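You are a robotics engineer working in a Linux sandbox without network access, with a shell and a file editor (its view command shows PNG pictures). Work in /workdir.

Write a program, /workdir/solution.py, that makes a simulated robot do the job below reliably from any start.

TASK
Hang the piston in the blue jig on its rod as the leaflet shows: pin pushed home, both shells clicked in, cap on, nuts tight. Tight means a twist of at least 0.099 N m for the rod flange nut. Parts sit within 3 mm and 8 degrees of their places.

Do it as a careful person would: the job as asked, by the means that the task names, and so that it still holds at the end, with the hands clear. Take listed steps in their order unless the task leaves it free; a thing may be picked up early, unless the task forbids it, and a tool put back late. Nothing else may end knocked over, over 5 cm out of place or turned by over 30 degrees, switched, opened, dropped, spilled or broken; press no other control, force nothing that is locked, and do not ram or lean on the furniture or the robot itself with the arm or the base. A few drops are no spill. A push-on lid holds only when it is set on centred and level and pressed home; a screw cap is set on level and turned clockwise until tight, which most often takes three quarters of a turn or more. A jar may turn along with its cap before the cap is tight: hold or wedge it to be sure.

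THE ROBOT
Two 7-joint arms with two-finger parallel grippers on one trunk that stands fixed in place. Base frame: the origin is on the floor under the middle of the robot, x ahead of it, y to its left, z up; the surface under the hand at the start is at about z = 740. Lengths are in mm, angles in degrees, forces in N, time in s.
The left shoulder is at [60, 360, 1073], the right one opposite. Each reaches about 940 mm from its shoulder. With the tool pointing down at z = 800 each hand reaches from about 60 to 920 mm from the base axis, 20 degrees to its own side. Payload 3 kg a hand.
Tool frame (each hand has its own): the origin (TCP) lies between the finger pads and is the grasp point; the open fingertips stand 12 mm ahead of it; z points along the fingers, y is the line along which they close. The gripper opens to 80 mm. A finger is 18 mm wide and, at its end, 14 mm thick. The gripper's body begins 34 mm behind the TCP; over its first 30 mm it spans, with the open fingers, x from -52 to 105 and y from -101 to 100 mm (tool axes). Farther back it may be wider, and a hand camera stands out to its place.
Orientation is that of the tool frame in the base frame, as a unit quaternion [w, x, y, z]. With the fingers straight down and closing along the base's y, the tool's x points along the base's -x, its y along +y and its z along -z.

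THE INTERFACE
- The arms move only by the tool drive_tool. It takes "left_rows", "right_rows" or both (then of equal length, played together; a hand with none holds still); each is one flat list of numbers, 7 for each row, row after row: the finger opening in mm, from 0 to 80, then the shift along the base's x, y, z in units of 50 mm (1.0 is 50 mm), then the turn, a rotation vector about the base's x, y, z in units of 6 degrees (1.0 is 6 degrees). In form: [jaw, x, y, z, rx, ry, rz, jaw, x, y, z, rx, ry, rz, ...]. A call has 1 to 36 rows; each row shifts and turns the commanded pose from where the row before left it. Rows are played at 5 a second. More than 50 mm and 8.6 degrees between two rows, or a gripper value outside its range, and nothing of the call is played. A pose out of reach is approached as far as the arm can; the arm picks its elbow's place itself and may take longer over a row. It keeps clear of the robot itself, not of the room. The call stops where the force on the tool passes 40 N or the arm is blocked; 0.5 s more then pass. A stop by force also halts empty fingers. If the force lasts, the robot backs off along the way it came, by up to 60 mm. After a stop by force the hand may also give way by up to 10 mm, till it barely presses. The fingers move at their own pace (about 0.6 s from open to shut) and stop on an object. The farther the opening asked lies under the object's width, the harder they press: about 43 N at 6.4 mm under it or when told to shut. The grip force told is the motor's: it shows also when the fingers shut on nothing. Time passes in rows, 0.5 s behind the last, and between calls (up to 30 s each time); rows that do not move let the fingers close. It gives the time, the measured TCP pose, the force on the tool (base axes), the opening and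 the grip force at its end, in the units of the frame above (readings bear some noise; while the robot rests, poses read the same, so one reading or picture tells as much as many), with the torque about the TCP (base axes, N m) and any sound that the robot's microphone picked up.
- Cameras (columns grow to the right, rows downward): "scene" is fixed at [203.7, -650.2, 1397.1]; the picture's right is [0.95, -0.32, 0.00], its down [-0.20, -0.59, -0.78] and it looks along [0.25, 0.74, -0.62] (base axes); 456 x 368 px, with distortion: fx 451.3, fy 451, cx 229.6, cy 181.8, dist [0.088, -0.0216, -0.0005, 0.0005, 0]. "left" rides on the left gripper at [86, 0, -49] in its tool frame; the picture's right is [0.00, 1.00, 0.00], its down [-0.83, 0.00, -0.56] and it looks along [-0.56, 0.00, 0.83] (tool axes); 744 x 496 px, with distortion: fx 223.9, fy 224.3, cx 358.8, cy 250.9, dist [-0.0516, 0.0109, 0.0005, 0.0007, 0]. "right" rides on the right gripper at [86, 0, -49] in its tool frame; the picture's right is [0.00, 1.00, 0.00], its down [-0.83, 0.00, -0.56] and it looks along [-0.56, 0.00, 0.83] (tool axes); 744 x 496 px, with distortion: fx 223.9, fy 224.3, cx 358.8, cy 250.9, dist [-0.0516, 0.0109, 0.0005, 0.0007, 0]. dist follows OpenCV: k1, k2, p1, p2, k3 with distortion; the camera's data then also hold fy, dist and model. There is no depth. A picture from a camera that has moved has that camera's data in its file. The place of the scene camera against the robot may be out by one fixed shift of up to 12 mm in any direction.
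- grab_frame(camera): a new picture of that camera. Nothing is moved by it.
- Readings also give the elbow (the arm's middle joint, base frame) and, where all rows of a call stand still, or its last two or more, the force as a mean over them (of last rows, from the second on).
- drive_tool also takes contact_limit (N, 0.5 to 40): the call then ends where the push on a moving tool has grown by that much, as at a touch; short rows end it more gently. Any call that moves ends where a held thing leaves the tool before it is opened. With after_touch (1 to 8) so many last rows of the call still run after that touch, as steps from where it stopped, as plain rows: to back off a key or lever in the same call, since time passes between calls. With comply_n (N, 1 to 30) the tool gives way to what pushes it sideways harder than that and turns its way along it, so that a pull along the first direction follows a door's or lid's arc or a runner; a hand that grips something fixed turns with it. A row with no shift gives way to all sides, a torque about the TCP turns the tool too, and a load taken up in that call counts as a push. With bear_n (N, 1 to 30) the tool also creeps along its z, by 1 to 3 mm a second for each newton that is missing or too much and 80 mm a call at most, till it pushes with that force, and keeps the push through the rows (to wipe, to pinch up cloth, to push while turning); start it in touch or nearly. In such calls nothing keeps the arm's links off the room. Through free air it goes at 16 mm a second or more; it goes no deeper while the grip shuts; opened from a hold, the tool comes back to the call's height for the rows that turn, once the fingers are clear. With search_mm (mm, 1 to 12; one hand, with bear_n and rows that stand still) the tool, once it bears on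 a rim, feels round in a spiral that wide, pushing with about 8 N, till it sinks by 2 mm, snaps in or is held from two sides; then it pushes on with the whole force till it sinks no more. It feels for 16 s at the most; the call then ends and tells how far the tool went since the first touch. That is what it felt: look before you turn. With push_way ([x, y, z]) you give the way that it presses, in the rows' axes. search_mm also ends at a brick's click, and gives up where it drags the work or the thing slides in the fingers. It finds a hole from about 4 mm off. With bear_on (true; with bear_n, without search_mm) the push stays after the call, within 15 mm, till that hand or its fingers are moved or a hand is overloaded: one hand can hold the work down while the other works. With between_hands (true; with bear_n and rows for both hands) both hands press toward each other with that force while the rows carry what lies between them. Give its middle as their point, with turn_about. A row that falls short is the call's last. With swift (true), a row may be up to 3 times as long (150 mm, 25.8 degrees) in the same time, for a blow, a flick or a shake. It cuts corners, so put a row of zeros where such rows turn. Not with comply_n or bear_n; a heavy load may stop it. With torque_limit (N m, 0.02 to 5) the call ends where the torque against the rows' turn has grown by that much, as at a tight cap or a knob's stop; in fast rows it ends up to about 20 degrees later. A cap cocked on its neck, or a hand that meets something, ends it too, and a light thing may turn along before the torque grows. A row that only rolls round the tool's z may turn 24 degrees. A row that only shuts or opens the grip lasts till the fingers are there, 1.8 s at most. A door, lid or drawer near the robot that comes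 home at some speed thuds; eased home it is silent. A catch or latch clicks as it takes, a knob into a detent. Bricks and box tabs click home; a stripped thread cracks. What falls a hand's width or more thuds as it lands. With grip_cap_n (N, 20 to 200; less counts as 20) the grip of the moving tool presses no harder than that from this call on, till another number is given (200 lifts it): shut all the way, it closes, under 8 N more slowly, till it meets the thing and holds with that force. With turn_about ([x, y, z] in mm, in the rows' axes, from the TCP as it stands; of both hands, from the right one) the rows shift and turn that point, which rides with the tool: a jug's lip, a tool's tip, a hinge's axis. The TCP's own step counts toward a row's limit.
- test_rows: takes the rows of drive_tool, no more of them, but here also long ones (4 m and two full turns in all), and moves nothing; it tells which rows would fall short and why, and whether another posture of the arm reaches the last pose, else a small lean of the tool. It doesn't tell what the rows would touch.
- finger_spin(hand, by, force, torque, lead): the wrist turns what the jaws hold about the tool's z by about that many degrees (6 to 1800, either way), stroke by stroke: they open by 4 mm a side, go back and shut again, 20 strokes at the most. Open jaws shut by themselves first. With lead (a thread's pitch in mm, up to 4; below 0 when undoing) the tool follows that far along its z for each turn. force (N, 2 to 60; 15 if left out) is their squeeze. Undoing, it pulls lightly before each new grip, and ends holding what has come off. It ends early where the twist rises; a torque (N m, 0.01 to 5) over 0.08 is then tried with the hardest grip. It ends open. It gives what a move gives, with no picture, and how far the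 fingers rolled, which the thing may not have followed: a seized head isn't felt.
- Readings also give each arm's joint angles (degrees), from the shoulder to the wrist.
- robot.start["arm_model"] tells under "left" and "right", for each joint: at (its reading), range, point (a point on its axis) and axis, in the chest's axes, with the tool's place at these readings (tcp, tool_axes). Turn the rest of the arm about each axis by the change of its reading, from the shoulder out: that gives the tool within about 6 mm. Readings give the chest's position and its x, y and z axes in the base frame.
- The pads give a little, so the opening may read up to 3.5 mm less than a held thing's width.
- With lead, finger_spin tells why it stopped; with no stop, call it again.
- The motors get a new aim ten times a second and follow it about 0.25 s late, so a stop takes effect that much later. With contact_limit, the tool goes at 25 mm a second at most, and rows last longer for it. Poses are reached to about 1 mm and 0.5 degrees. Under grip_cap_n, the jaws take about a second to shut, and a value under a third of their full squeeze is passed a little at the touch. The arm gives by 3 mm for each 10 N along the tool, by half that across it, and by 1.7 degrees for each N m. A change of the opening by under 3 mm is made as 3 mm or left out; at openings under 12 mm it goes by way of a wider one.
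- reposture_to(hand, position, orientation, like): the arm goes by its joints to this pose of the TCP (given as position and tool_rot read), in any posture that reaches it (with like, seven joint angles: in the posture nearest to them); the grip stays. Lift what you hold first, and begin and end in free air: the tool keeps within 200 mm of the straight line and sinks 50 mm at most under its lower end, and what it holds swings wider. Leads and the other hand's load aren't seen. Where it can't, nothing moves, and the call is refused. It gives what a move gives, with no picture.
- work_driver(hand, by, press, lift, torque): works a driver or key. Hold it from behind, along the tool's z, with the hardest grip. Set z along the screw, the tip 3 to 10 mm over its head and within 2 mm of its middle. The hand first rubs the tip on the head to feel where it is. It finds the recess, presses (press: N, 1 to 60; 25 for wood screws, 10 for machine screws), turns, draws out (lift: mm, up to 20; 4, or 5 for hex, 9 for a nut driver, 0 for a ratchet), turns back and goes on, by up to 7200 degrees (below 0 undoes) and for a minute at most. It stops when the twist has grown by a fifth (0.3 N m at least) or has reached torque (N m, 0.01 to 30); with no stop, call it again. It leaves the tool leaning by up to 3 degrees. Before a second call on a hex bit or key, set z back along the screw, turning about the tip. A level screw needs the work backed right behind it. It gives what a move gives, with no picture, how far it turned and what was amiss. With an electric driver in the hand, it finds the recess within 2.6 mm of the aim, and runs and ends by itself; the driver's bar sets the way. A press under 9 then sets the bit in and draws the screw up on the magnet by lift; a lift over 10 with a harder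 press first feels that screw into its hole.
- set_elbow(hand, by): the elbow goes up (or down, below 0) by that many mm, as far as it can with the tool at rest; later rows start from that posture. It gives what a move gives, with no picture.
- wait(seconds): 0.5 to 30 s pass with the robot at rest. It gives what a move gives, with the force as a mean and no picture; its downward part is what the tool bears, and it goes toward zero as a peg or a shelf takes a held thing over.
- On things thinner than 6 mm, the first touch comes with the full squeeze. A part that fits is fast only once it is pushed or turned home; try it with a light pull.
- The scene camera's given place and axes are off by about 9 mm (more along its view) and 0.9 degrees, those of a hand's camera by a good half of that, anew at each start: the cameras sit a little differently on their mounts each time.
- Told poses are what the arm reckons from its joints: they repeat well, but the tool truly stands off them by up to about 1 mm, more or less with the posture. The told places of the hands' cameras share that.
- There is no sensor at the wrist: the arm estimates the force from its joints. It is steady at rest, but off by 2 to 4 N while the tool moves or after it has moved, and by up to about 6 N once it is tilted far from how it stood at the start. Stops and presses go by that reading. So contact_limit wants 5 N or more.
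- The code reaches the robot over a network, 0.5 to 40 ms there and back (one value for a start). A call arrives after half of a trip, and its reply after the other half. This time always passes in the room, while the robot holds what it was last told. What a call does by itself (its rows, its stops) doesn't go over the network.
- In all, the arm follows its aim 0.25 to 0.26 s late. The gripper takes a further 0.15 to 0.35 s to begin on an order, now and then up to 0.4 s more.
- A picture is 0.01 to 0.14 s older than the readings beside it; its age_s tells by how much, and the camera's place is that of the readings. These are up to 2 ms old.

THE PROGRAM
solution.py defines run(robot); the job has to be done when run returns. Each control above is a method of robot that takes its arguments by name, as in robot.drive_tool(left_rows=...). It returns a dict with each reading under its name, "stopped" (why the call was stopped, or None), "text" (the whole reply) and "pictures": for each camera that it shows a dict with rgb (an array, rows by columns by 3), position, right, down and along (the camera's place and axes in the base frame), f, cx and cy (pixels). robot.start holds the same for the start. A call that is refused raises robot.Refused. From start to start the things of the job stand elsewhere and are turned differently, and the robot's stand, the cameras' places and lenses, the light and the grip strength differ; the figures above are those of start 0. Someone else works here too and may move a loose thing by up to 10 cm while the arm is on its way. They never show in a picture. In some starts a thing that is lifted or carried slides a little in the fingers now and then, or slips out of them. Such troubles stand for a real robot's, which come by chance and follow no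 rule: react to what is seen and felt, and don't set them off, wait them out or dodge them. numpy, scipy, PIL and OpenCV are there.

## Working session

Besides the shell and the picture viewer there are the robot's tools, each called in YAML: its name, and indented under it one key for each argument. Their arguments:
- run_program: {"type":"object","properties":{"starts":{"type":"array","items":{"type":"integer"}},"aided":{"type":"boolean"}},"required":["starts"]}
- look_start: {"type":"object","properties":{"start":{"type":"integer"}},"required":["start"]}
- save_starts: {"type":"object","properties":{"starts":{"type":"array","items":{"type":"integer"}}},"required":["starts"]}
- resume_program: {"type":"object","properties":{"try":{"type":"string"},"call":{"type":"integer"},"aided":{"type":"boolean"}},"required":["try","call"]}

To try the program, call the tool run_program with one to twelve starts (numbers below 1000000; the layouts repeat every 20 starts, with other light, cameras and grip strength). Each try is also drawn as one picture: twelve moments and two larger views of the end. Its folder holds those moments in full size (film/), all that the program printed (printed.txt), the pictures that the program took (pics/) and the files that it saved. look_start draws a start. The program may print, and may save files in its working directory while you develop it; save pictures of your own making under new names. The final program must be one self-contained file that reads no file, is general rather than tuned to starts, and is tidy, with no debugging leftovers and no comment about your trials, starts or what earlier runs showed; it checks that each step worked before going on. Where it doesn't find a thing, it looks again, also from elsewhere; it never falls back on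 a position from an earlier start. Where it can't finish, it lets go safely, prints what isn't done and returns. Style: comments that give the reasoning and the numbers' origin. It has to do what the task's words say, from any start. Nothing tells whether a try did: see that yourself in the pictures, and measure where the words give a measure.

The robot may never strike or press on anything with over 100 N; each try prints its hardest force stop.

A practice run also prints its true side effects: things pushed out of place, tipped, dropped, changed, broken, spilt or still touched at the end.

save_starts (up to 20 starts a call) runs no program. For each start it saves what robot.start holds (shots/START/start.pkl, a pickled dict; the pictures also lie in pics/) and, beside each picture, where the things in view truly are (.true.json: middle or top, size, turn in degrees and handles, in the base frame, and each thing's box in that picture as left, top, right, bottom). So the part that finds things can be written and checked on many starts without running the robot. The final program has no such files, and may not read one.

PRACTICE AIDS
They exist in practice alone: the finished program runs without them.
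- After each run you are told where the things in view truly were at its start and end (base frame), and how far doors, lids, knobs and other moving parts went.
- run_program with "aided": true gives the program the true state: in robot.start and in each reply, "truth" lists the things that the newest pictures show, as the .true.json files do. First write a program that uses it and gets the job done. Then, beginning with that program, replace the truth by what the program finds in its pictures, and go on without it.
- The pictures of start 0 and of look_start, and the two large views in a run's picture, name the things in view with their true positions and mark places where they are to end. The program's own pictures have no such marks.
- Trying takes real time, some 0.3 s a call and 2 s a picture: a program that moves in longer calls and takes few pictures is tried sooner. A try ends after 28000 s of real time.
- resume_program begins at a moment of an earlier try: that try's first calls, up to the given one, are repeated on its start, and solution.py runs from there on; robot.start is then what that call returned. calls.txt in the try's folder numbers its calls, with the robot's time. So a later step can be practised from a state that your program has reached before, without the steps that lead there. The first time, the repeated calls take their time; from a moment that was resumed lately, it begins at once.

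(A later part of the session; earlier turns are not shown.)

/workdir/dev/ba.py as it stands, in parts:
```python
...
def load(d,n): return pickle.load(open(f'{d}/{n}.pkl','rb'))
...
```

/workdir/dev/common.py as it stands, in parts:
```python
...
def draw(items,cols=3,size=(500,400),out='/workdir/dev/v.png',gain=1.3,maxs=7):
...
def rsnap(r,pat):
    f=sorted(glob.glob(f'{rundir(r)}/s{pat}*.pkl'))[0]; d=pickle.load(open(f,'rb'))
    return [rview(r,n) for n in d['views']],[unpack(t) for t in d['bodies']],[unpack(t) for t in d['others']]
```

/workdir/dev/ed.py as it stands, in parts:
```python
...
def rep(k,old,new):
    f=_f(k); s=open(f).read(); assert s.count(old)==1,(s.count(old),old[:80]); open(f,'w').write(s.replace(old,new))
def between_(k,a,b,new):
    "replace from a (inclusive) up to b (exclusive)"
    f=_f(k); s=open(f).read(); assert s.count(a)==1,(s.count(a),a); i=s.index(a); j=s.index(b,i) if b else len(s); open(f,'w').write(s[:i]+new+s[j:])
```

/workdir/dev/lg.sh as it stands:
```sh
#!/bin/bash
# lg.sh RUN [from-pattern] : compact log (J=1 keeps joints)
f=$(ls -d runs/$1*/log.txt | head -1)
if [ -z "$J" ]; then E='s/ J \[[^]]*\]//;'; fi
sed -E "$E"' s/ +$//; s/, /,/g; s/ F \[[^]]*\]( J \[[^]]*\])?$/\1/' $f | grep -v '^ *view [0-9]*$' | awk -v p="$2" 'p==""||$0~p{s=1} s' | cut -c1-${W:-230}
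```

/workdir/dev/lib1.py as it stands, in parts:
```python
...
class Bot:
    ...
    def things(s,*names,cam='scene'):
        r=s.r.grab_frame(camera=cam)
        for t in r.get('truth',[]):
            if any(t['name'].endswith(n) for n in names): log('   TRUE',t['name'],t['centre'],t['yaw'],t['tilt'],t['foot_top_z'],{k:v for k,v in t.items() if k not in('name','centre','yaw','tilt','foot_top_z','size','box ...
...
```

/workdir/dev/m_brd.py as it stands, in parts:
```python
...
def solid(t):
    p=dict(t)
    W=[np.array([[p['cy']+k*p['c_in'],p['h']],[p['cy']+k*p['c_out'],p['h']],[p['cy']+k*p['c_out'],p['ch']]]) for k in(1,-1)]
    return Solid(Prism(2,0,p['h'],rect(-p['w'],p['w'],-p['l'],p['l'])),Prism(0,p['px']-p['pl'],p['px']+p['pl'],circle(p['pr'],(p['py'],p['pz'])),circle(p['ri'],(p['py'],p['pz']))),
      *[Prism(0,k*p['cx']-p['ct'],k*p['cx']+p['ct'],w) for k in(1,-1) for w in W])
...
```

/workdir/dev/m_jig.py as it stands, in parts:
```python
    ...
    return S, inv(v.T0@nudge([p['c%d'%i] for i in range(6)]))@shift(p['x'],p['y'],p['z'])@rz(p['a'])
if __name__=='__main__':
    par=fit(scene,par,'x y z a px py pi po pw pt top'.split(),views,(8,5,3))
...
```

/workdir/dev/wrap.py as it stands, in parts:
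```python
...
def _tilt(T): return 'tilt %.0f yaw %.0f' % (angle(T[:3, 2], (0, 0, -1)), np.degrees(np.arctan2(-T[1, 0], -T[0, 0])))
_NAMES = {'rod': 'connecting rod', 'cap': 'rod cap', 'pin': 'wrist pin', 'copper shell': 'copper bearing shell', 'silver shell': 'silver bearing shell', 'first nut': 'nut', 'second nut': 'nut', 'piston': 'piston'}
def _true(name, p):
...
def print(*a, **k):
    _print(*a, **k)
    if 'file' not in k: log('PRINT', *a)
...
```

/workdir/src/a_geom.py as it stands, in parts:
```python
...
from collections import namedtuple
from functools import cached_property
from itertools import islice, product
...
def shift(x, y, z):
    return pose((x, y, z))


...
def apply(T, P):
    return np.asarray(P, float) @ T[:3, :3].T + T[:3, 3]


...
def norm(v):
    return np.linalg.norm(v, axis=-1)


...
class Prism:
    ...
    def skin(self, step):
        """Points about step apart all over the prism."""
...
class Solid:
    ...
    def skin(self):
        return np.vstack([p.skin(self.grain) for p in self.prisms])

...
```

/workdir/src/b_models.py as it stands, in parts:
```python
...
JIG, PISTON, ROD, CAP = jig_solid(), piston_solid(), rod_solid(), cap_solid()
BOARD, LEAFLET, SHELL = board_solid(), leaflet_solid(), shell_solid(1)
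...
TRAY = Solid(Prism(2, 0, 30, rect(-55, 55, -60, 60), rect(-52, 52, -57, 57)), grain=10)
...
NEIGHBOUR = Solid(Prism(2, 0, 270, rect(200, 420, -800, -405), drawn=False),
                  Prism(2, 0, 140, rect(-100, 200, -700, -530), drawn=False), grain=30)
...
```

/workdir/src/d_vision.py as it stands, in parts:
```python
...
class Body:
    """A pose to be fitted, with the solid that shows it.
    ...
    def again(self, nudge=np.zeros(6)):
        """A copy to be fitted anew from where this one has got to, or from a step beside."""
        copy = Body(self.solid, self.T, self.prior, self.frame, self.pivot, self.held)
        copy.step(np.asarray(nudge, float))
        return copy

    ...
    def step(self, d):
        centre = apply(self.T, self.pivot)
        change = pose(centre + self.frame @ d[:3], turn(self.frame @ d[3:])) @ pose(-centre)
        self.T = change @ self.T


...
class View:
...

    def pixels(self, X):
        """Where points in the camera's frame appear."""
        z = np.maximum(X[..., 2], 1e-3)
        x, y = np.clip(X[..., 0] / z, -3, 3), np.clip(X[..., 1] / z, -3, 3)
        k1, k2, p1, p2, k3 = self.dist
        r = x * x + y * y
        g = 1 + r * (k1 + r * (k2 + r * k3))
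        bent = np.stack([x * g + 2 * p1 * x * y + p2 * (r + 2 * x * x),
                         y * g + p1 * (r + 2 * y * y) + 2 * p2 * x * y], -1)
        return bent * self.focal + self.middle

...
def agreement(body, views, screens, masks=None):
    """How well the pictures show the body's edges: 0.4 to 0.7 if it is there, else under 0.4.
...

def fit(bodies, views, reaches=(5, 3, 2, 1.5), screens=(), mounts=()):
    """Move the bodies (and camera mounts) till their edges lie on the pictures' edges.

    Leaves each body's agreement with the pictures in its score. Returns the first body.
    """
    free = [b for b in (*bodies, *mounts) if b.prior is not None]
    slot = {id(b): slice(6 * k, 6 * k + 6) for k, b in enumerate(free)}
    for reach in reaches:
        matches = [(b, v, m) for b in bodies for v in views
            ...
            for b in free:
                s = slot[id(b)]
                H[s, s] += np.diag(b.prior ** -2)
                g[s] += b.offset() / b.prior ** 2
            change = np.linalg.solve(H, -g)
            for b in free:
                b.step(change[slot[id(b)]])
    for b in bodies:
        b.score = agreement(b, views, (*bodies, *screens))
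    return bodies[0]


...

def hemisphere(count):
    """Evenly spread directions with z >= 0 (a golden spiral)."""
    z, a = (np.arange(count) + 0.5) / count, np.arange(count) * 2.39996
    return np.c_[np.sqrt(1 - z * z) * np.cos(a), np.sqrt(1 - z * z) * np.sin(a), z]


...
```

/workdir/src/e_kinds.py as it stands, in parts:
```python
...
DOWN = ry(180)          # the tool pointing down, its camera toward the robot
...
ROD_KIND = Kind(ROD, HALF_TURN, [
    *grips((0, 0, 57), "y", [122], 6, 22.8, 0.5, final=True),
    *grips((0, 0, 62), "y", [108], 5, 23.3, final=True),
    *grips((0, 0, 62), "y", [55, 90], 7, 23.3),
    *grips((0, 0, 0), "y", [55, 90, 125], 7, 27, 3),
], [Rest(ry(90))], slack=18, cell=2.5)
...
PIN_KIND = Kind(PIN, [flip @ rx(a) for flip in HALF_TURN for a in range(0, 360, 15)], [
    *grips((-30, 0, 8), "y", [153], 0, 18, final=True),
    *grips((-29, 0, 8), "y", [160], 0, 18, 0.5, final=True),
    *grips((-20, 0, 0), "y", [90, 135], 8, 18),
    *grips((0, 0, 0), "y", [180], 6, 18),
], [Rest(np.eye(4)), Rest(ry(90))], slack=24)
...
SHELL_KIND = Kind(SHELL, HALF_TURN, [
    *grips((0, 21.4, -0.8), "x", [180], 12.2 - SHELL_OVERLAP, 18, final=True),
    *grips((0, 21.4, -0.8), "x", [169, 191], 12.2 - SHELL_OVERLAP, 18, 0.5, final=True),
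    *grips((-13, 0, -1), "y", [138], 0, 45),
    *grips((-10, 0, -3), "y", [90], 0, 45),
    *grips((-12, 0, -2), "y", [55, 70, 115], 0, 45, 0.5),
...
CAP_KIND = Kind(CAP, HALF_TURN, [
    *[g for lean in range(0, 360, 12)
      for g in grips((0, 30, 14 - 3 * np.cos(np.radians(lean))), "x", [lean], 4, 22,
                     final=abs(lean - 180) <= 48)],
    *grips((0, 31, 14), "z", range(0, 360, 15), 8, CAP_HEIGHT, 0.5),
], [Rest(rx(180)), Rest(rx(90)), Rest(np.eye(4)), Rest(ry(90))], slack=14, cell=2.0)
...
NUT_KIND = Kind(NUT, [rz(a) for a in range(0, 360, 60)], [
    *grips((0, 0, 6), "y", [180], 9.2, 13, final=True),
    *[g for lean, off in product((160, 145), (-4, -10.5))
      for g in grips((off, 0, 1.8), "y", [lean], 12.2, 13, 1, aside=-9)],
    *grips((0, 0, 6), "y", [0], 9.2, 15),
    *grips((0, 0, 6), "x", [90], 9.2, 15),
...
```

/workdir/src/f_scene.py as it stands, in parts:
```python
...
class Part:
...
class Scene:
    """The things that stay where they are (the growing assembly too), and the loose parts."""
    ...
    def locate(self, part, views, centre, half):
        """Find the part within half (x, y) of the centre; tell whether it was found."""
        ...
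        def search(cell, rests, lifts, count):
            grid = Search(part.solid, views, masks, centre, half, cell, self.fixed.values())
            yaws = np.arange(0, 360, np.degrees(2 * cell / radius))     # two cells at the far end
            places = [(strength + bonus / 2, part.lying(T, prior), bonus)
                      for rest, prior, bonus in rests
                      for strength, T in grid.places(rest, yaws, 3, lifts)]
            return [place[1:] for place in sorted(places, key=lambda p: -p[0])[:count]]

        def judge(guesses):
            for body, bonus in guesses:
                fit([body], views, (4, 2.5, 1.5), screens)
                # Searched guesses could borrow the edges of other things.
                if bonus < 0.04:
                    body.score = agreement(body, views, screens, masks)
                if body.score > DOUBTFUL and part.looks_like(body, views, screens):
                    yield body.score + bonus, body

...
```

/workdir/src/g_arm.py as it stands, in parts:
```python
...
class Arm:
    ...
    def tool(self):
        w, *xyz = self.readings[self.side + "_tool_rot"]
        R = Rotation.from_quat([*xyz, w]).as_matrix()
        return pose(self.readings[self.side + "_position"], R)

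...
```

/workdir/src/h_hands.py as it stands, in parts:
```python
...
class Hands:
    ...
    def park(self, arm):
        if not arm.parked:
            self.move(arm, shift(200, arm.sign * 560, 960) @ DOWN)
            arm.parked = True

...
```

```bash
cd /workdir; cat dev/common.py dev/snap.py dev/cal.py dev/mock.py dev/m2.sh; ls runs
```

```text
import sys,pickle,glob,json,time,os
G={}
def build(*extra):
    fs=sorted(glob.glob('/workdir/src/*.py'))
    return ''.join(open(f).read() for f in fs)
for f in sorted(glob.glob('/workdir/src/*.py')): exec(compile(open(f).read(),f,'exec'),globals())
np.set_printoptions(suppress=True,precision=2,linewidth=170)
def newmount(): return Body(None,np.eye(4),[6,6,6,.7,.7,.7])
def loadview(d,n,mounts):
    p=pickle.load(open(f'{d}/{n}.pkl','rb')); h=p['hand']; q=p['poses'][h+'_tool_rot']
    v=View(p,pose(p['poses'][h+'_position'],Rotation.from_quat([*q[1:],q[0]]).as_matrix()),p['poses'][h+'_width'],mounts[h]); v.n=n; v.raw=p['rgb']; return v
def truth(s):
    T={}
    for c in ['scene','right','left']:
        for t in json.load(open(f'/workdir/shots/{s%20}/pics/000_{c}.true.json'))['things']: T.setdefault((t['name'],tuple(t['centre'])),t)
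    return list(T.values())
def draw(items,cols=3,size=(500,400),out='/workdir/dev/v.png',gain=1.3,maxs=7):
    # items: (view, bodies[, title])
    ims=[]
    for it in items:
        v,bs=it[:2]
        uvs=[edge_points(b,v,list(bs)+list(it[3] if len(it)>3 else []),2.0)[1] for b in bs]
        uv=np.vstack([u for u in uvs]+[np.zeros((0,2))])
        if len(uv)==0: uv=np.array([[0,0],v.size])
        c=(uv.max(0)+uv.min(0))/2; s=min(maxs,(np.array(size)/((uv.max(0)-uv.min(0))*1.15+10)).min())
        M=np.array([[-s,0,size[0]/2+s*c[0]],[0,-s,size[1]/2+s*c[1]]])
        im=cv2.warpAffine(np.clip(v.rgb[:,:,::-1]*gain,0,255).astype(np.uint8),M,size,flags=cv2.INTER_CUBIC)
        for u,col in zip(uvs,[(0,255,0),(0,0,255),(255,255,0),(255,0,255),(0,255,255)]*5):
            for q in u@M[:,:2].T+M[:,2]: cv2.rectangle(im,(int(round(q[0])),int(round(q[1]))),(int(round(q[0]))+(s>3),int(round(q[1]))+(s>3)),col,-1)
        cv2.putText(im,str(it[2]) if len(it)>2 else str(getattr(v,'n','')),(4,14),0,0.5,(0,255,255)); ims.append(im)
    while len(ims)%cols: ims.append(ims[0]*0)
    cv2.imwrite(out,np.vstack([np.hstack(ims[i:i+cols]) for i in range(0,len(ims),cols)]))
def rundir(r): return sorted(glob.glob(f'/workdir/runs/{r}*'))[0]
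_M={}
def rview(r,n,mounts=None):
    d=rundir(r); p=pickle.load(open(f'{d}/v{n:03d}.pkl','rb'))
    pic=dict(p['pic']); pic['rgb']=cv2.imread(f'{d}/v{n:03d}.jpg')[:,:,::-1]
    if mounts is None: m=newmount(); m.T=p['mount'].copy()
    else: m=mounts[p['side']]
    v=View(pic,p['tool'],p['opening'],m); v.n=n; v.side=p['side']; v.truth=p['truth']; v.logged=p['mount']; return v
def unpack(t):
    name,T,held,prisms,lines,prior,frame,pivot=t
    b=Body(Solid(*[Prism(a,lo,hi,*loops,drawn=dr,floor=fl) for a,lo,hi,loops,dr,fl in prisms],lines=lines),T,prior,frame,pivot,held); b.name=name; return b
def rsnap(r,pat):
    f=sorted(glob.glob(f'{rundir(r)}/s{pat}*.pkl'))[0]; d=pickle.load(open(f,'rb'))
    return [rview(r,n) for n in d['views']],[unpack(t) for t in d['bodies']],[unpack(t) for t in d['others']]
# snap.py RUN pat [pat..]: overlay of the fitted bodies on the snapshot's views
exec(open('/workdir/dev/common.py').read())
items=[]
for pat in sys.argv[2:]:
    vs,bs,os_=rsnap(sys.argv[1],pat)
    items+=[(v,bs[:1],f'{pat} v{v.n}',os_) for v in vs[-3:]]
draw(items,cols=min(3,len(items)),size=(520,440))
# cal.py RUN: per-view camera shift against the true jig, in base and tool axes
exec(open('/workdir/dev/common.py').read())
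r=sys.argv[1]; N=len(glob.glob(rundir(r)+'/v*.pkl')); s=int(r.split('start')[1])%20
P=json.load(open('dev/layouts.json'))[str(s)]['piston']
jig=Body(JIG,shift(*P,740)); pis=Body(PISTON,shift(*P,783)); rod=Body(ROD,shift(*P,783))
last={}
for n in range(N,3,-1):
    v=rview(r,n); last.setdefault(v.side,v.logged)
for n in range(4,N+1):
    v=rview(r,n); v.mount.T=last[v.side].copy(); v.mount.home=v.mount.T.copy()
    d=norm(v.camera[:3,3]-(*P,780))
    b=fit([Body(JIG,jig.T,(5,5,5,.01,.01,.01))],[v],(4,2.5,1.5),[pis,rod]); k=len(edge_points(b,v,[pis,rod])[0])
    pads=fit([Body(pad_solid(v.opening),np.eye(4),(3,3,3,.01,.01,.01),held=True)],[v],(3,2,1.5))
    e=b.T[:3,3]-jig.T[:3,3]
    if b.score>.45 and d<330: print(n,v.side[0],'d %.0f n %d sc %.2f'%(d,k,b.score),'jig base',e.round(1),'cam',(e@v.camera[:3,:3]).round(1),'tool',(e@v.tool[:3,:3]).round(1),'| open %.0f pads'%v.opening,pads.T[:3,3].round(1),'%.2f'%pads.score)
# mock.py STARTS [seed] [slip prob]: planning only, perfect vision, kinematic robot
import sys,os
src=open('/workdir/dev/common.py').read(); exec(src)
import io,contextlib,traceback
st0=pickle.load(open('/workdir/shots/0/start.pkl','rb'))
rng=np.random.default_rng(int(sys.argv[2]) if len(sys.argv)>2 else 0); SLIP=float(sys.argv[3]) if len(sys.argv)>3 else 0
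V=int(os.environ.get('V',0)); L=[]; S={}
def log(*a):
    L.append(' '.join(str(x) for x in a))
    if V: print(L[-1],file=sys.stderr)
def tl(T): return '%s t%.0f y%.0f'%(T[:3,3].round().astype(int).tolist(),angle(T[:3,2],(0,0,-1)),np.degrees(np.arctan2(-T[1,0],-T[0,0])))
class Rob:
    Refused=KeyError
    def __init__(s): s.start=dict(st0)
def setarm(a,T,q,w=None):
    x,y,z,ww=Rotation.from_matrix(T[:3,:3]).as_quat(); r=a.readings; h=a.side
    r[h+'_position']=T[:3,3].tolist(); r[h+'_tool_rot']=[ww,x,y,z]; r[h+'_joint angles']=q
    if w is not None: r[h+'_width']=w
def call(a,control,**k):
    S['calls']+=1; T=a.tool; q=a.joints; stop=''
    if control=='reposture_to':
        w,*v=k['orientation']; T=pose(k['position'],Rotation.from_quat([*v,w]).as_matrix()); q,ok=a.chain.inverse(T[None],np.array([k['like']]),20,ease=False); q=q[0]
        if not ok[0]: log('REPOSTURE unreachable',tl(T)); return 'refused'
        setarm(a,T,q)
    elif control=='finger_spin':
        setarm(a,shift(0,0,-3)@T,q,20); return 'the torque asked for'
    else:
        rows=np.reshape(k[a.side+'_rows'],(-1,7)); d=rows[:,1:4].sum(0)*50; w=rows[:,4:].sum(0)*6
        G=pose(T[:3,3]+d,turn(w)@T[:3,:3])
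        if norm(d)+norm(w)>0:
            for P in between(T,G,40,10):
                q,ok=a.chain.inverse(P[None],q[None],10); q=q[0]
            if not ok[0]: log('SHORT',a.side,tl(G),q.round()); G=a.chain.forward(q[None])[0][0]
            S['worst']=max(S['worst'],a.chain.strain(q[None])[0][0])
        jaw=rows[0,0]; setarm(a,G,q,max(jaw,S['grip']) if jaw==0 else jaw)
        if jaw>0 and S.get('shut'): S['grip']=0
        S['shut']=jaw==0
        if S.get('touch') and 'contact_limit' in k and abs(d[2]+8)<.1: stop='as much as was asked'; setarm(a,shift(0,0,5)@G,q)
        if k.get('contact_limit',0)>20: a.heard+='snap'
        if a.part and 'contact_limit' not in k and d[2]>30 and rng.random()<SLIP:
            part,a.part,a.aim=a.part,None,a.tool; part.lose(a.tool); setarm(a,G,q,0); S['grip']=0; raise Setback('slip '+part.name)
    return stop
Arm.call=call
Arm.look=lambda a:None
_pick=Hands.pick
def pick(h,p,o):
    S['grip']=p.kind.width[o.index]; S['shut']=0; S['picks'].append(p.name[0]+o.arm.side[0]+'*'*int(o.opened>p.kind.width[o.index]+p.kind.slack+1)); log('PICK',p.name,o.arm.side,'grip',o.index//len(p.kind.twins),'cost %.1f'%o.cost,tl(o.tool)); _pick(h,p,o)
Hands.pick=pick
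_drag=Hands.drag
def drag(h,p,r):
    S['drag']=p.body.T; m=p.middle; S['picks'].append('DRAG'); S['touch']=1
    try: _drag(h,p,r)
    finally: S['touch']=0
    log('WHY dragged',p.name,(p.last-m).round(),h.chosen.arm.side,tl(h.chosen.tool),'%.1f'%h.chosen.cost)
Hands.drag=drag
_ch=Hands.choose
def choose(h,p,*a): o=_ch(h,p,*a); log('CHOSE',p,o.arm.side,o.index,'cost %.1f'%o.cost,tl(o.tool),o.posture.round()); return o
Hands.choose=choose
_bg=Hands.best_grip
def bg(h,p,T,r,*a):
    o=_bg(h,p,T,r,*a)
    if V and T is p.body.T:
        log(' best',p.name,(p.middle-h.scene.beside_jig(0,0)).round(),o and '%s %d %.1f %s'%(o.arm.side,o.index,o.cost,tl(o.tool)))
    if not o and T is p.body.T and not S.get('why'):
        S['why']=1
        k=p.kind; tools=T@k.grips; room=h.scene.room(p.body); op=k.width+k.slack; hh=hand_height(tools,op)-740
        i=np.flatnonzero((hh>=.8)&np.isfinite(np.minimum(r.after,np.min(list(r.finals.values()),0))))
        cl=room.for_hand(tools[i],k.width[i],op[i]); log('WHY',p.name,(p.middle-h.scene.beside_jig(0,0)).round(),'yaw',turn_of(T).round(),len(i))
        names={id(b):n for n,b in h.scene.fixed.items()}; names.update({id(q.body):q.name for q in h.scene.loose})
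        for j in i[np.argsort(-cl)[:0]]:
            t=tools[j][None]; back=t@shift(0,0,-STAND_OFF)
            def who(P,sw=0):
                c=[(Room(740,[b]).for_hand(P,k.width[j],op[j],sw).min(),names[id(b)][:7]) for b in h.scene.bodies(p.body)]; return '%.1f %s'%min(c)
            up=lambda e:np.vstack([shift(0,0,z)@e for z in (0,30,60,100,150)])
            qs=[a.chain.reach(t) for a in h.arms]
            log('WHY  g%d'%(j//len(k.twins)),tl(t[0]),'| at',who(t),'| swept',who(t,45),'| up',who(up(pose(UP/2)@t)),'| backup',who(up(back)),'| strain',[float(round(q[1][0],1)) for q in qs],'balls',[round(room.for_balls(*a.chain.balls(q[0]))[0]) for a,q in zip(h.arms,qs)])
    return o
Hands.best_grip=bg
_hop=Hands.hop
def hop(h,a,g,q):
    r=_hop(h,a,g,q)
    if not r: log('HOPFAIL',a.side,tl(a.aim),a.joints.round(),'->',tl(g),None if q is None else q.round())
    return r
Hands.hop=hop
Hands.check_grip=lambda *a:None
def refit(b,*a): b.score=.6; return b
def dropped(sc,part,at):
    for k in range(200):
        rest=part.kind.rests[rng.integers(len(part.kind.rests))]
        T=shift(*(np.r_[at[:2]+rng.normal(0,8+k,2),740]))@rz(rng.uniform(0,360))@rest.T
        P=apply(T,part.solid.skin); r=sc.room()
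        inside=any(p.contains(apply(inv(b.T),P)[:,:2]).any() for b in sc.fixed.values() for p in b.solid.prisms if p.floor)
        if not inside and r.tree.query(P)[0].min()>4: return part.lying(T,rest.prior)
def locate(sc,part,views,centre,half):
    if part.body is None and S.get('drag') is not None: T=S.pop('drag'); part.body=part.lying(pose(part.last-apply(T,part.solid.middle))@T,FLAT)
    if part.body is None: part.body=dropped(sc,part,part.last); log('lies',part.name,part.middle.round(),part.body.T[2,:3].round(1))
    return True
Scene.locate=locate
LAY=json.load(open('/workdir/dev/layouts.json'))
def look_over(j):
    sc=j.scene; t=LAY[str(S['start']%20)]; P=shift(*t['piston'],740); sc.floor=740.
    sc.fixed={'jig':Body(JIG,P),'piston':Body(PISTON,P@shift(0,0,43)),'neighbour':Body(NEIGHBOUR,P),'tray':Body(TRAY,P@shift(30,-430,0)),
      'leaflet':Body(LEAFLET,shift(*t['leaflet'][:2],740)@rz(t['leaflet'][2])@shift(-98,0,0)),'board':Body(BOARD,shift(*t['board'][:2],740)@rz(t['board'][2]))}
    for p in sc.loose:
        if p.kind is PIN_KIND: T=sc.fixed['board'].T@PIN_ON_BOARD
        else:
            x,y,a=t[p.name]
            for k in range(60):
                T=shift(x,y,740+8*(k>30 and p.kind is SHELL_KIND))@rz((a+rng.normal(0,8)) if p.kind is ROD_KIND else rng.uniform(0,360))@p.kind.rests[0].T
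                if sc.room().tree.query(apply(T,p.solid.skin))[0].min()>4: break
        p.body=p.lying(T,FLAT)
    for a in j.hands.arms: a.glide(raised(a.aim,1080))
    j.hands.travel(j.hands.arms[0],with_camera_at((520,80,1170),0,20)); j.hands.survey()
Job.look_over=look_over
for s in eval(sys.argv[1]):
    rng=np.random.default_rng([s,int(sys.argv[2]) if len(sys.argv)>2 else 0]); L.clear(); S.update(why=0,start=s,calls=0,grip=0,picks=[],worst=0); t0=time.time(); out=io.StringIO()
    try:
        with contextlib.redirect_stdout(sys.stderr if V else out): j=Job(Rob()); TRIES=3+10*bool(SLIP); j.run()
    except Exception: out.write(traceback.format_exc()[-600:])
    msgs=[l for l in out.getvalue().splitlines() if 'slip' not in l]; cnt={m:msgs.count(m) for m in msgs}
    print(s,'calls',S['calls'],'%.0fs'%(time.time()-t0),' '.join(S['picks']),'worst %.1f'%S['worst'],'|',' | '.join('%dx %s'%(c,m[:70]) for m,c in cnt.items() if not m.startswith('Done')),flush=True)
    for l in [l for l in L if l.startswith(('HOPFAIL','SHORT','REPOST'))][:3]+[l for l in L if l.startswith('WHY')]: print('     ',l)
#!/bin/bash
# m2.sh LISTA LISTB [seed] [slip]
cd /workdir; export OMP_NUM_THREADS=1
python3 dev/mock.py "$1" ${3:-1} ${4:-0} > /tmp/m0.txt 2>&1 &
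python3 dev/mock.py "$2" ${3:-1} ${4:-0} > /tmp/m1.txt 2>&1; wait
cat /tmp/m0.txt /tmp/m1.txt | sed 's/Setback: //g; s/there is //g; s/| 1x Not done.*/FAILED/' | cut -c1-${W:-200}
002_start0
003_start0
004_start0
005_start0
006_start0
006_start1
006_start11
006_start12
006_start2
006_start3
006_start4
006_start5
006_start6
006_start7
006_start8
006_start9
007_start0
008_start0
009_start0
010_start0
011_start0
012_start0
013_start0
014_start0
015_start0
016_start0
017_start0
018_start0
019_start0
020_start0
021_start1
021_start2
021_start3
021_start4
021_start5
021_start7
022_start1
022_start2
023_start1
023_start2
024_start4
025_start14
025_start4
```

```bash
cd /workdir; W=210 dev/lg.sh 025_start14 fit_copper | grep -vE '^ *#[0-9]+ t[0-9]+ . (repos|drive) \[[^]]*\] w [0-9.]+$' | head -150
```

```text
=== fit_copper
 APPROACH copper shell to_go [24.5 14.  27.5]
  #108 t182 l repos [418.0,-18.2,965.2] w 58.4 F [0.3,-2.2,-1.5] like [88,10,-37,123,-7,62,0]   refused: it found no way there; nothing moved
  HOP FAILED to [360.6,-23.7,814.0] tilt 0 yaw -161
  locate copper shell half (25,25): NONE TRUE-est [-52.5,-10.6,0.0] tilt 90 yaw 176.0 (cpu 5s)
  locate copper shell half (130,130): [301.9,-36.4,749.0] up [-1.0,0.0,-0.0] score 0.36  TRUE-est [-1.9,-0.6,0.0] tilt 90 yaw 176.0 (cpu 11s)
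  locate copper shell half (25,25): [300.9,-37.1,749.0] up [-1.0,0.0,-0.0] score 0.74  TRUE-est [-0.9,0.1,-0.0] tilt 90 yaw 176.0
 PICK copper shell left grip 15 open 58 cost 25.1 [309.6,-40.9,761.0] tilt 25 yaw 156
  #124 t222 l drive{'contact_limit': 8.0} [309.2,-41.3,761.2] w 58.4
 PUT DOWN copper shell
  drop cost 14.2 at [332.8,-27.9,764.0] tool tilt 49 yaw -140 up [0.0,0.19,0.98]
  refit copper shell held score 0.78 moved [-1.8,0.1,0.6] [0.3,0.5,-0.2] at [330.1,-30.0,796.3] TRUE-est [-0.1,-0.0,1.7] tilt 16 yaw -140.0
  #131 t234 l drive{'contact_limit': 8.0} [323.6,-35.5,771.4] w 43.4
  #132 t236 l drive{'contact_limit': 8.0} [323.5,-35.5,766.2] w 43.4 F [0.4,-1.2,0.3]  stopped in row 8 (left hand): the force on the too
 APPROACH copper shell to_go [24.5 14.  27.5]
  locate copper shell half (25,25): [325.5,-31.3,750.9] up [0.0,0.17,0.99] score 0.71  TRUE-est [0.5,0.3,0.1] tilt 11 yaw -140.0
 PICK copper shell left grip 3 open 31 cost 13.2 [311.0,-13.8,764.6] tilt 1 yaw -50
  #142 t249 l drive{'contact_limit': 8.0} [310.3,-13.6,765.4] w 31.1
 CHOSE to fit the copper shell: left #1 cost 3.6 [499.2,20.2,906.3] tilt 11 yaw -90
 refit copper shell held score 0.67 moved [0.2,0.4,0.0] [-0.0,-1.2,-0.3] at [499.6,-0.3,941.0] TRUE-est [-0.6,-0.7,-0.0] tilt 2 yaw -178.0
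 refit rod  score 0.59 moved [2.1,1.0,1.1] [0.1,0.2,-1.1] at [501.4,0.4,850.1] TRUE-est [-0.4,0.6,0.9] tilt 0 yaw -1.0
 #151 t260 l drive{'contact_limit': 8.0} [501.3,20.7,951.3] w 16.8
 #152 t263 l drive{'contact_limit': 6} [501.8,20.6,943.0] w 16.8
 #153 t266 l drive{'contact_limit': 8.0} [501.6,21.2,907.3] w 16.8
 CHOSE to press the copper shell: left #2 cost 2.8 [503.9,0.4,897.2] tilt 45 yaw -1
 refit rod  score 0.60 moved [-0.4,0.2,0.3] [-0.3,0.3,-0.3] at [500.8,0.4,850.4] TRUE-est [0.2,0.6,0.6] tilt 0 yaw -1.0
 #165 t285 l drive{'contact_limit': 12} [504.2,-0.4,895.3] w 0.0 F [0.6,-0.3,1.7]  stopped in row 28 (left hand): the force on the to
 #166 t287 l drive{'contact_limit': 22} [504.6,-0.4,894.1] w 0.0 F [0.4,0.0,3.1]  stopped in row 7 (left hand): the force on the too {'heard': 'snap'}
=== fit_silver
 APPROACH silver shell to_go [24.5 14.  27.5]
  locate silver shell half (25,25): [593.4,-18.9,749.0] up [-1.0,0.0,-0.0] score 0.44  TRUE-est [1.6,0.9,0.0] tilt 90 yaw -6.0
 PICK silver shell right grip 49 open 20 cost 41.7 [584.6,-35.3,759.0] tilt 0 yaw -161
  #181 t313 r drive{'contact_limit': 8.0} [585.2,-35.6,759.8] w 19.6
 PUT DOWN silver shell
  drop cost 24.8 at [601.5,-222.6,749.0] tool tilt 0 yaw 170 up [-1.0,0.0,0.0]
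  refit silver shell held score 0.67 moved [-0.6,0.5,0.2] [0.2,2.0,-0.0] at [608.3,-230.7,794.6] TRUE-est [3.7,0.7,1.4] tilt 93 yaw 179.0
  #187 t321 r drive{'contact_limit': 8.0} [599.3,-243.4,765.1] w 2.8
  #188 t323 r drive{'contact_limit': 8.0} [599.5,-243.6,759.5] w 2.8
 APPROACH silver shell to_go [24.5 14.  27.5]
  locate silver shell half (25,25): [611.1,-229.8,749.0] up [-1.0,0.0,0.0] score 0.49  TRUE-est [1.9,-0.2,0.0] tilt 90 yaw -15.0
 PICK silver shell right grip 6 open 58 cost 23.3 [602.4,-223.9,762.0] tilt 48 yaw 146
  #200 t341 r drive{'contact_limit': 8.0} [602.2,-223.6,761.8] w 58.4
 PUT DOWN silver shell
  drop cost 14.1 at [607.3,-248.9,764.0] tool tilt 26 yaw 160 up [0.0,0.19,0.98]
  refit silver shell held score 0.59 moved [0.4,0.1,2.6] [-0.0,-2.2,-0.0] at [607.6,-249.5,795.3] TRUE-est [3.4,-0.5,0.7] tilt 15 yaw -20.0
  #209 t353 r drive{'contact_limit': 8.0} [620.6,-253.9,773.8] w 43.4
  #210 t355 r drive{'contact_limit': 8.0} [620.9,-253.6,768.8] w 43.4
 APPROACH silver shell to_go [24.5 14.  27.5]
  locate silver shell half (25,25): [616.5,-250.8,755.3] up [0.05,-0.59,0.81] score 0.53 LEAN TRUE-est [-0.5,-3.2,-4.3] tilt 11 yaw -20.0 (cpu 4s)
  locate silver shell half (25,25): [613.3,-259.2,751.4] up [-0.0,0.33,0.94] score 0.51  TRUE-est [2.7,5.2,-0.4] tilt 11 yaw -20.0
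  locate silver shell half (25,25): [614.2,-255.6,750.8] up [0.0,0.11,0.99] score 0.44  TRUE-est [1.8,1.6,0.2] tilt 11 yaw -20.0
 PICK silver shell right grip 0 open 31 cost 12.5 [622.0,-233.8,765.9] tilt 6 yaw 71
  #235 t392 r drive{'contact_limit': 8.0} [621.7,-233.9,766.6] w 31.1
 CHOSE to fit the silver shell: right #1 cost 3.8 [606.3,98.7,781.6] tilt 0 yaw 10
 refit silver shell held score 0.41 moved [-4.8,-0.2,-3.6] [0.1,1.8,-0.1] at [589.8,95.2,794.7] TRUE-est [-0.8,-1.2,-3.7] tilt 18 yaw -78.0
 refit cap  score 0.52 moved [-0.1,-0.3,-0.3] [-0.0,0.0,-0.7] at [585.4,94.7,753.7] TRUE-est [-0.4,0.3,0.3] tilt 0 yaw 100.0
 #246 t408 r drive{'contact_limit': 8.0} [601.6,97.4,796.0] w 17.1
 #247 t410 r drive{'contact_limit': 6} [601.5,97.3,788.1] w 17.1
 #248 t412 r drive{'contact_limit': 8.0} [602.3,97.7,779.6] w 17.1
 CHOSE to press the silver shell: left #1 cost 3.1 [585.4,94.7,765.5] tilt 0 yaw -171
 refit cap  score 0.28 moved [-0.9,0.4,0.6] [-0.0,0.0,0.6] at [584.5,95.0,754.3] TRUE-est [-2.5,-0.0,-0.3] tilt 0 yaw 101.0
PRINT Setback: the work is not as it was left
RECOVER
=== fit_silver
 LOOK_AROUND
 locate cap half (150,150): [582.0,94.6,754.0] up [-0.0,0.0,-1.0] score 0.44  TRUE-est [0.0,0.4,-0.0] tilt 0 yaw 101.0 (cpu 16s)
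 CHOSE to press the silver shell: left #2 cost 3.0 [581.5,97.0,771.6] tilt 45 yaw 101
 refit cap  score 0.57 moved [0.0,0.2,-0.2] [-0.0,-0.0,0.3] at [582.0,94.8,753.8] TRUE-est [0.0,0.2,0.2] tilt 0 yaw 101.0
 #288 t488 l drive{'contact_limit': 12} [582.0,97.4,768.1] w 0.0 F [0.1,0.4,2.9]  stopped in row 28 (left hand): the force on the to
 #289 t490 l drive{'contact_limit': 22} [582.4,97.7,766.7] w 0.0 F [0.0,1.4,2.8]  stopped in row 8 (left hand): the force on the too
 #290 t492 l drive{'contact_limit': 30} [582.6,98.1,766.3] w 0.0 F [-1.1,1.8,6.0]  stopped in row 9 (left hand): the force on the too
 #291 t495 l drive{'contact_limit': 38} [583.6,97.8,765.7] w 0.0 F [0.5,-0.6,5.4]  stopped in row 9 (left hand): the force on the tool passed its limit at 45 N (the readings are from after the stop); the comman
 #292 t496 l drive [583.7,98.0,767.5] w 0.0 F [1.2,1.2,4.9]  stopped in row 2 (left hand): the force on the tool passed its limit at 40 N (the readings are from after the stop); the commanded pose is now the me
PRINT Setback: the left arm was stopped (stopped in row 2 (left hand): the force on the tool passed its limit at 40 N (th)
RECOVER
=== fit_silver
 CHOSE to press the silver shell: left #0 cost 4.7 [582.0,94.8,765.6] tilt 0 yaw -168
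 refit cap  score 0.49 moved [1.6,0.0,0.6] [-0.0,-0.0,-0.4] at [583.6,94.8,754.4] TRUE-est [0.4,0.2,-0.4] tilt 0 yaw 101.0
 #301 t513 l drive{'contact_limit': 12} [583.9,94.9,762.2] w 0.0 F [-0.1,-0.1,0.3]  stopped in row 29 (left hand): the force on the to
 #302 t514 l drive{'contact_limit': 22} [584.1,94.9,762.1] w 0.0 F [0.3,-0.6,1.0]  stopped in row 6 (left hand): the force on the too
 #303 t516 l drive{'contact_limit': 30} [584.2,95.0,762.1] w 0.0 F [0.8,-0.5,1.7]  stopped in row 8 (left hand): the force on the too
 #304 t519 l drive{'contact_limit': 38} [585.7,94.3,762.4] w 0.0 F [-0.4,0.4,5.9]  stopped in row 9 (left hand): the force on the tool passed its limit at 45 N (the readings are from after the stop); the comman
PRINT Setback: the silver shell did not click
RECOVER
=== fit_silver
 LOOK_AROUND
 locate silver shell half (150,150): NONE TRUE-est [3.6,-0.7,0.8] tilt 22 yaw -79.0 (cpu 13s)
 SURVEY
 fixtures [('leaflet','[663.3,77.7,736.4]',0.74),('tray','[530.3,-428.9,738.6]',0.64),('board','[440.3,-186.3,739.7]',0.59)] (cpu 14s)
 locate silver shell half (260,360): NONE TRUE-est [108.7,144.0,17.0] tilt 22 yaw -79.0 (cpu 53s)
PRINT Setback: the silver shell was not found
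=== stand_back
 RECOVER
PRINT Not done: click the silver shell into the cap; put the cap on; tighten the first nut; turn the piston square again; tighten the second nut; turn the piston square again
PRINT calls 356 views 71 time 628 cpu 236
```

```bash
cd /workdir; cat dev/ed.py; cp -r src dev/src_bak1; cat > /tmp/e.py <<'EOF'
exec(open('/workdir/dev/ed.py').read())
rep('h',"shift(200, arm.sign * 560, 960) @ DOWN","shift(300, arm.sign * 660, 990) @ DOWN")
# per-view shifts
rep('d','''    def pixels(self, X):''','''    def adrift(self):
        """This view with a mount of its own, which may shift as far as the arm's place is off."""
        view = copy(self)
        view.mount = Body(None, self.mount.T, (1.2, 1.2, 1.2, 0.01, 0.01, 0.01))
        return view

    def pixels(self, X):''')
rep('d','''        copy = Body(self.solid, self.T, self.prior, self.frame, self.pivot, self.held)
        copy.step(np.asarray(nudge, float))
        return copy''','''        body = Body(self.solid, self.T, self.prior, self.frame, self.pivot, self.held)
        body.step(np.asarray(nudge, float))
        return body''')
rep('a',"from functools","from copy import copy\nfrom functools")
rep('d',"screens=(), mounts=()):","screens=(), mounts=(), masks=None):")
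rep('d',"b.score = agreement(b, views, (*bodies, *screens))","b.score = agreement(b, views, (*bodies, *screens), masks)")
between_('d','def refit(','def hemisphere','''def settle(body, views, screens, reaches=(4, 2.5, 1.5), masks=None):
    """Fit one body. Of a few near pictures the last one rules: the hand goes on from there."""
    others = [view.adrift() for view in views[:-1]] if len(views) <= 3 else []
    return fit([body], others + views[len(others):], reaches, screens,
               [view.mount for view in others], masks)


def refit(body, views, screens, nudges=()):
    """Fit the body anew. Starts that are nudged off it, either way, win only if clearly better."""
    same = settle(body.again(), views, screens)
    others = [settle(body.again(sign * np.array(nudge)), views, screens, (6, 4, 2.5, 1.5))
              for nudge in nudges for sign in (1, -1)]
    return max([same, *others], key=lambda b: b.score + 0.03 * (b is same))


''')
rep('f','''                fit([body], views, (4, 2.5, 1.5), screens)
                # Searched guesses could borrow the edges of other things.
                if bonus < 0.04:
                    body.score = agreement(body, views, screens, masks)
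''','''                # Searched guesses could borrow the edges of other things.
                settle(body, views, screens, masks=masks if bonus < 0.04 else None)
''')
EOF
python3 /tmp/e.py; sed -n '/^def settle/,/^def hemisphere/p' src/d_vision.py; ls runs/025_start14 | grep ^s | tr '\n' ' '; ls runs/02[1-5]*/s*loc* | wc -l
```

```text
import glob
def _f(k): return '/workdir/'+k if '/' in k else glob.glob('/workdir/src/%s_*.py'%k)[0]
def rep(k,old,new):
    f=_f(k); s=open(f).read(); assert s.count(old)==1,(s.count(old),old[:80]); open(f,'w').write(s.replace(old,new))
def between_(k,a,b,new):
    "replace from a (inclusive) up to b (exclusive)"
    f=_f(k); s=open(f).read(); assert s.count(a)==1,(s.count(a),a); i=s.index(a); j=s.index(b,i) if b else len(s); open(f,'w').write(s[:i]+new+s[j:])
def settle(body, views, screens, reaches=(4, 2.5, 1.5), masks=None):
    """Fit one body. Of a few near pictures the last one rules: the hand goes on from there."""
    others = [view.adrift() for view in views[:-1]] if len(views) <= 3 else []
    return fit([body], others + views[len(others):], reaches, screens,
               [view.mount for view in others], masks)


def refit(body, views, screens, nudges=()):
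    """Fit the body anew. Starts that are nudged off it, either way, win only if clearly better."""
    same = settle(body.again(), views, screens)
    others = [settle(body.again(sign * np.array(nudge)), views, screens, (6, 4, 2.5, 1.5))
              for nudge in nudges for sign in (1, -1)]
    return max([same, *others], key=lambda b: b.score + 0.03 * (b is same))


def hemisphere(count):
s013_loc_cap.pkl s013_loc_copper_shell.pkl s013_loc_first_nut.pkl s013_loc_pin.pkl s013_loc_rod.pkl s013_loc_second_nut.pkl s013_loc_silver_shell.pkl s015_loc_rod.pkl s017_refit_piston.pkl s017_refit_rod_held.pkl s018_refit_rod.pkl s020_loc_pin.pkl s022_refit_pin_held.pkl s022_refit_piston.pkl s024_refit_piston.pkl s026_loc_copper_shell.pkl s028_loc_copper_shell.pkl s029_refit_copper_shell_held.pkl s031_loc_copper_shell.pkl s033_refit_copper_shell_held.pkl s033_refit_rod.pkl s035_refit_rod.pkl s037_loc_silver_shell.pkl s038_refit_silver_shell_held.pkl s040_loc_silver_shell.pkl s041_refit_silver_shell_held.pkl s043_loc_silver_shell.pkl s045_loc_silver_shell.pkl s047_loc_silver_shell.pkl s049_refit_cap.pkl s049_refit_silver_shell_held.pkl s051_refit_cap.pkl s054_loc_cap.pkl s056_refit_cap.pkl s058_refit_cap.pkl s061_loc_silver_shell.pkl s071_loc_silver_shell.pkl solution.py 82
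```

```bash
cd /workdir; cat > dev/t_loc.py <<'EOF'
# t_loc.py RUNGLOB [name pattern] : re-run locate on the near snapshots
exec(open('/workdir/dev/common.py').read())
import re
NAMES = {'rod': 'connecting rod', 'cap': 'rod cap', 'pin': 'wrist pin', 'copper shell': 'copper bearing shell', 'silver shell': 'silver bearing shell', 'first nut': 'nut', 'second nut': 'nut'}
KINDS={'rod':ROD_KIND,'cap':CAP_KIND,'pin':PIN_KIND,'copper shell':SHELL_KIND,'silver shell':SHELL_KIND,'first nut':NUT_KIND,'second nut':NUT_KIND}
SOL={'jig':JIG,'piston':PISTON,'board':BOARD,'tray':TRAY,'leaflet':LEAFLET,'neighbour':NEIGHBOUR}
if os.environ.get('X'): exec(os.environ['X'])
def scene_of(os_,name):
    part=Part(name,KINDS[name],{'copper shell':True,'silver shell':False}.get(name)); sc=Scene([part]); sc.floor=740.
    for k,b in enumerate(os_):
        if b.name in SOL: b.solid=SOL[b.name]
        sc.fixed[b.name if b.name not in sc.fixed else b.name+str(k)]=b
    return sc,part
if __name__=='__main__':
  items=[]
  for f in sorted(glob.glob(f'/workdir/runs/{sys.argv[1]}/s*_loc_*.pkl')):
    if len(sys.argv)>2 and not re.search(sys.argv[2],f): continue
    d=pickle.load(open(f,'rb'))
    if len(d['views'])>3: continue
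    r=f.split('/')[-2]; tag=f.split('/')[-1][1:-4]; name=tag[8:].replace('_',' ')
    vs,bs,os_=rsnap(r,tag); sc,part=scene_of(os_,name)
    tr=[t for t in vs[-1].truth if t['name'].endswith(NAMES[name])]
    if not tr: continue
    ref=apply(bs[0].T,part.solid.middle) if bs else vs[-1].tool[:3,3]
    t=min(tr,key=lambda t:norm(np.array(t['centre'])-ref)); c=np.array(t['centre']); t0=time.time()
    ok=sc.locate(part,vs,c+(3,-3,0),(25,25)); mid=(part.solid.skin.min(0)+part.solid.skin.max(0))/2
    old='%s %s'%((c-apply(bs[0].T,mid)).round(1),bs[0].T[2,:3].round(2)) if bs else ''
    print(r,tag,'tilt',t['tilt'],'|',('err %s up %s sc %.2f %s'%((c-apply(part.body.T,mid)).round(1),part.body.T[2,:3].round(2),part.body.score,'LEAN'*bool(part.body.prior[2]==5))) if ok else 'NONE','| old',old,'%.0fs'%(time.time()-t0),flush=True)
    if ok: items.append((vs[-1],[part.body],r[:3]+tag,os_))
  if items: draw(items[:12],cols=min(4,len(items)),size=(400,340))
EOF
python3 dev/t_loc.py '02[345]*' shell
```

```text
025_start14 026_loc_copper_shell tilt 90 | err [-1.9 -0.6 -0. ] up [-1.  0. -0.] sc 0.36  | old [-1.9 -0.6  0. ] [-1.  0. -0.] 4s
025_start14 028_loc_copper_shell tilt 90 | err [ 0.7  0.4 -0. ] up [-1. -0. -0.] sc 0.72  | old [-0.9  0.1 -0. ] [-1.  0. -0.] 0s
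025_start14 031_loc_copper_shell tilt 11 | err [ 0.1  1.  -0. ] up [0.   0.19 0.98] sc 0.72  | old [0.5 0.3 0.1] [0.   0.17 0.99] 0s
025_start14 037_loc_silver_shell tilt 90 | err [ 1.3  1.2 -0. ] up [-1.  0.  0.] sc 0.50  | old [1.6 0.9 0. ] [-1.  0. -0.] 1s
025_start14 040_loc_silver_shell tilt 90 | err [-0.8  2.4 -0. ] up [-1.  0. -0.] sc 0.49  | old [ 1.9 -0.2  0. ] [-1.  0.  0.] 0s
025_start14 043_loc_silver_shell tilt 11 | err [-0.1 -0.9  0.2] up [-0.    0.13  0.99] sc 0.63  | old [-0.5 -3.2 -4.3] [ 0.05 -0.59  0.81] 0s
025_start14 045_loc_silver_shell tilt 11 | err [1.3 2.7 0.2] up [ 0.01 -0.09  1.  ] sc 0.61  | old [ 2.7  5.2 -0.4] [-0.    0.33  0.94] 0s
025_start14 047_loc_silver_shell tilt 11 | err [ 0.1 -0.9  0.2] up [-0.    0.12  0.99] sc 0.59  | old [1.8 1.6 0.2] [0.   0.11 0.99] 1s
025_start14 061_loc_silver_shell tilt 22 | NONE | old  5s
```

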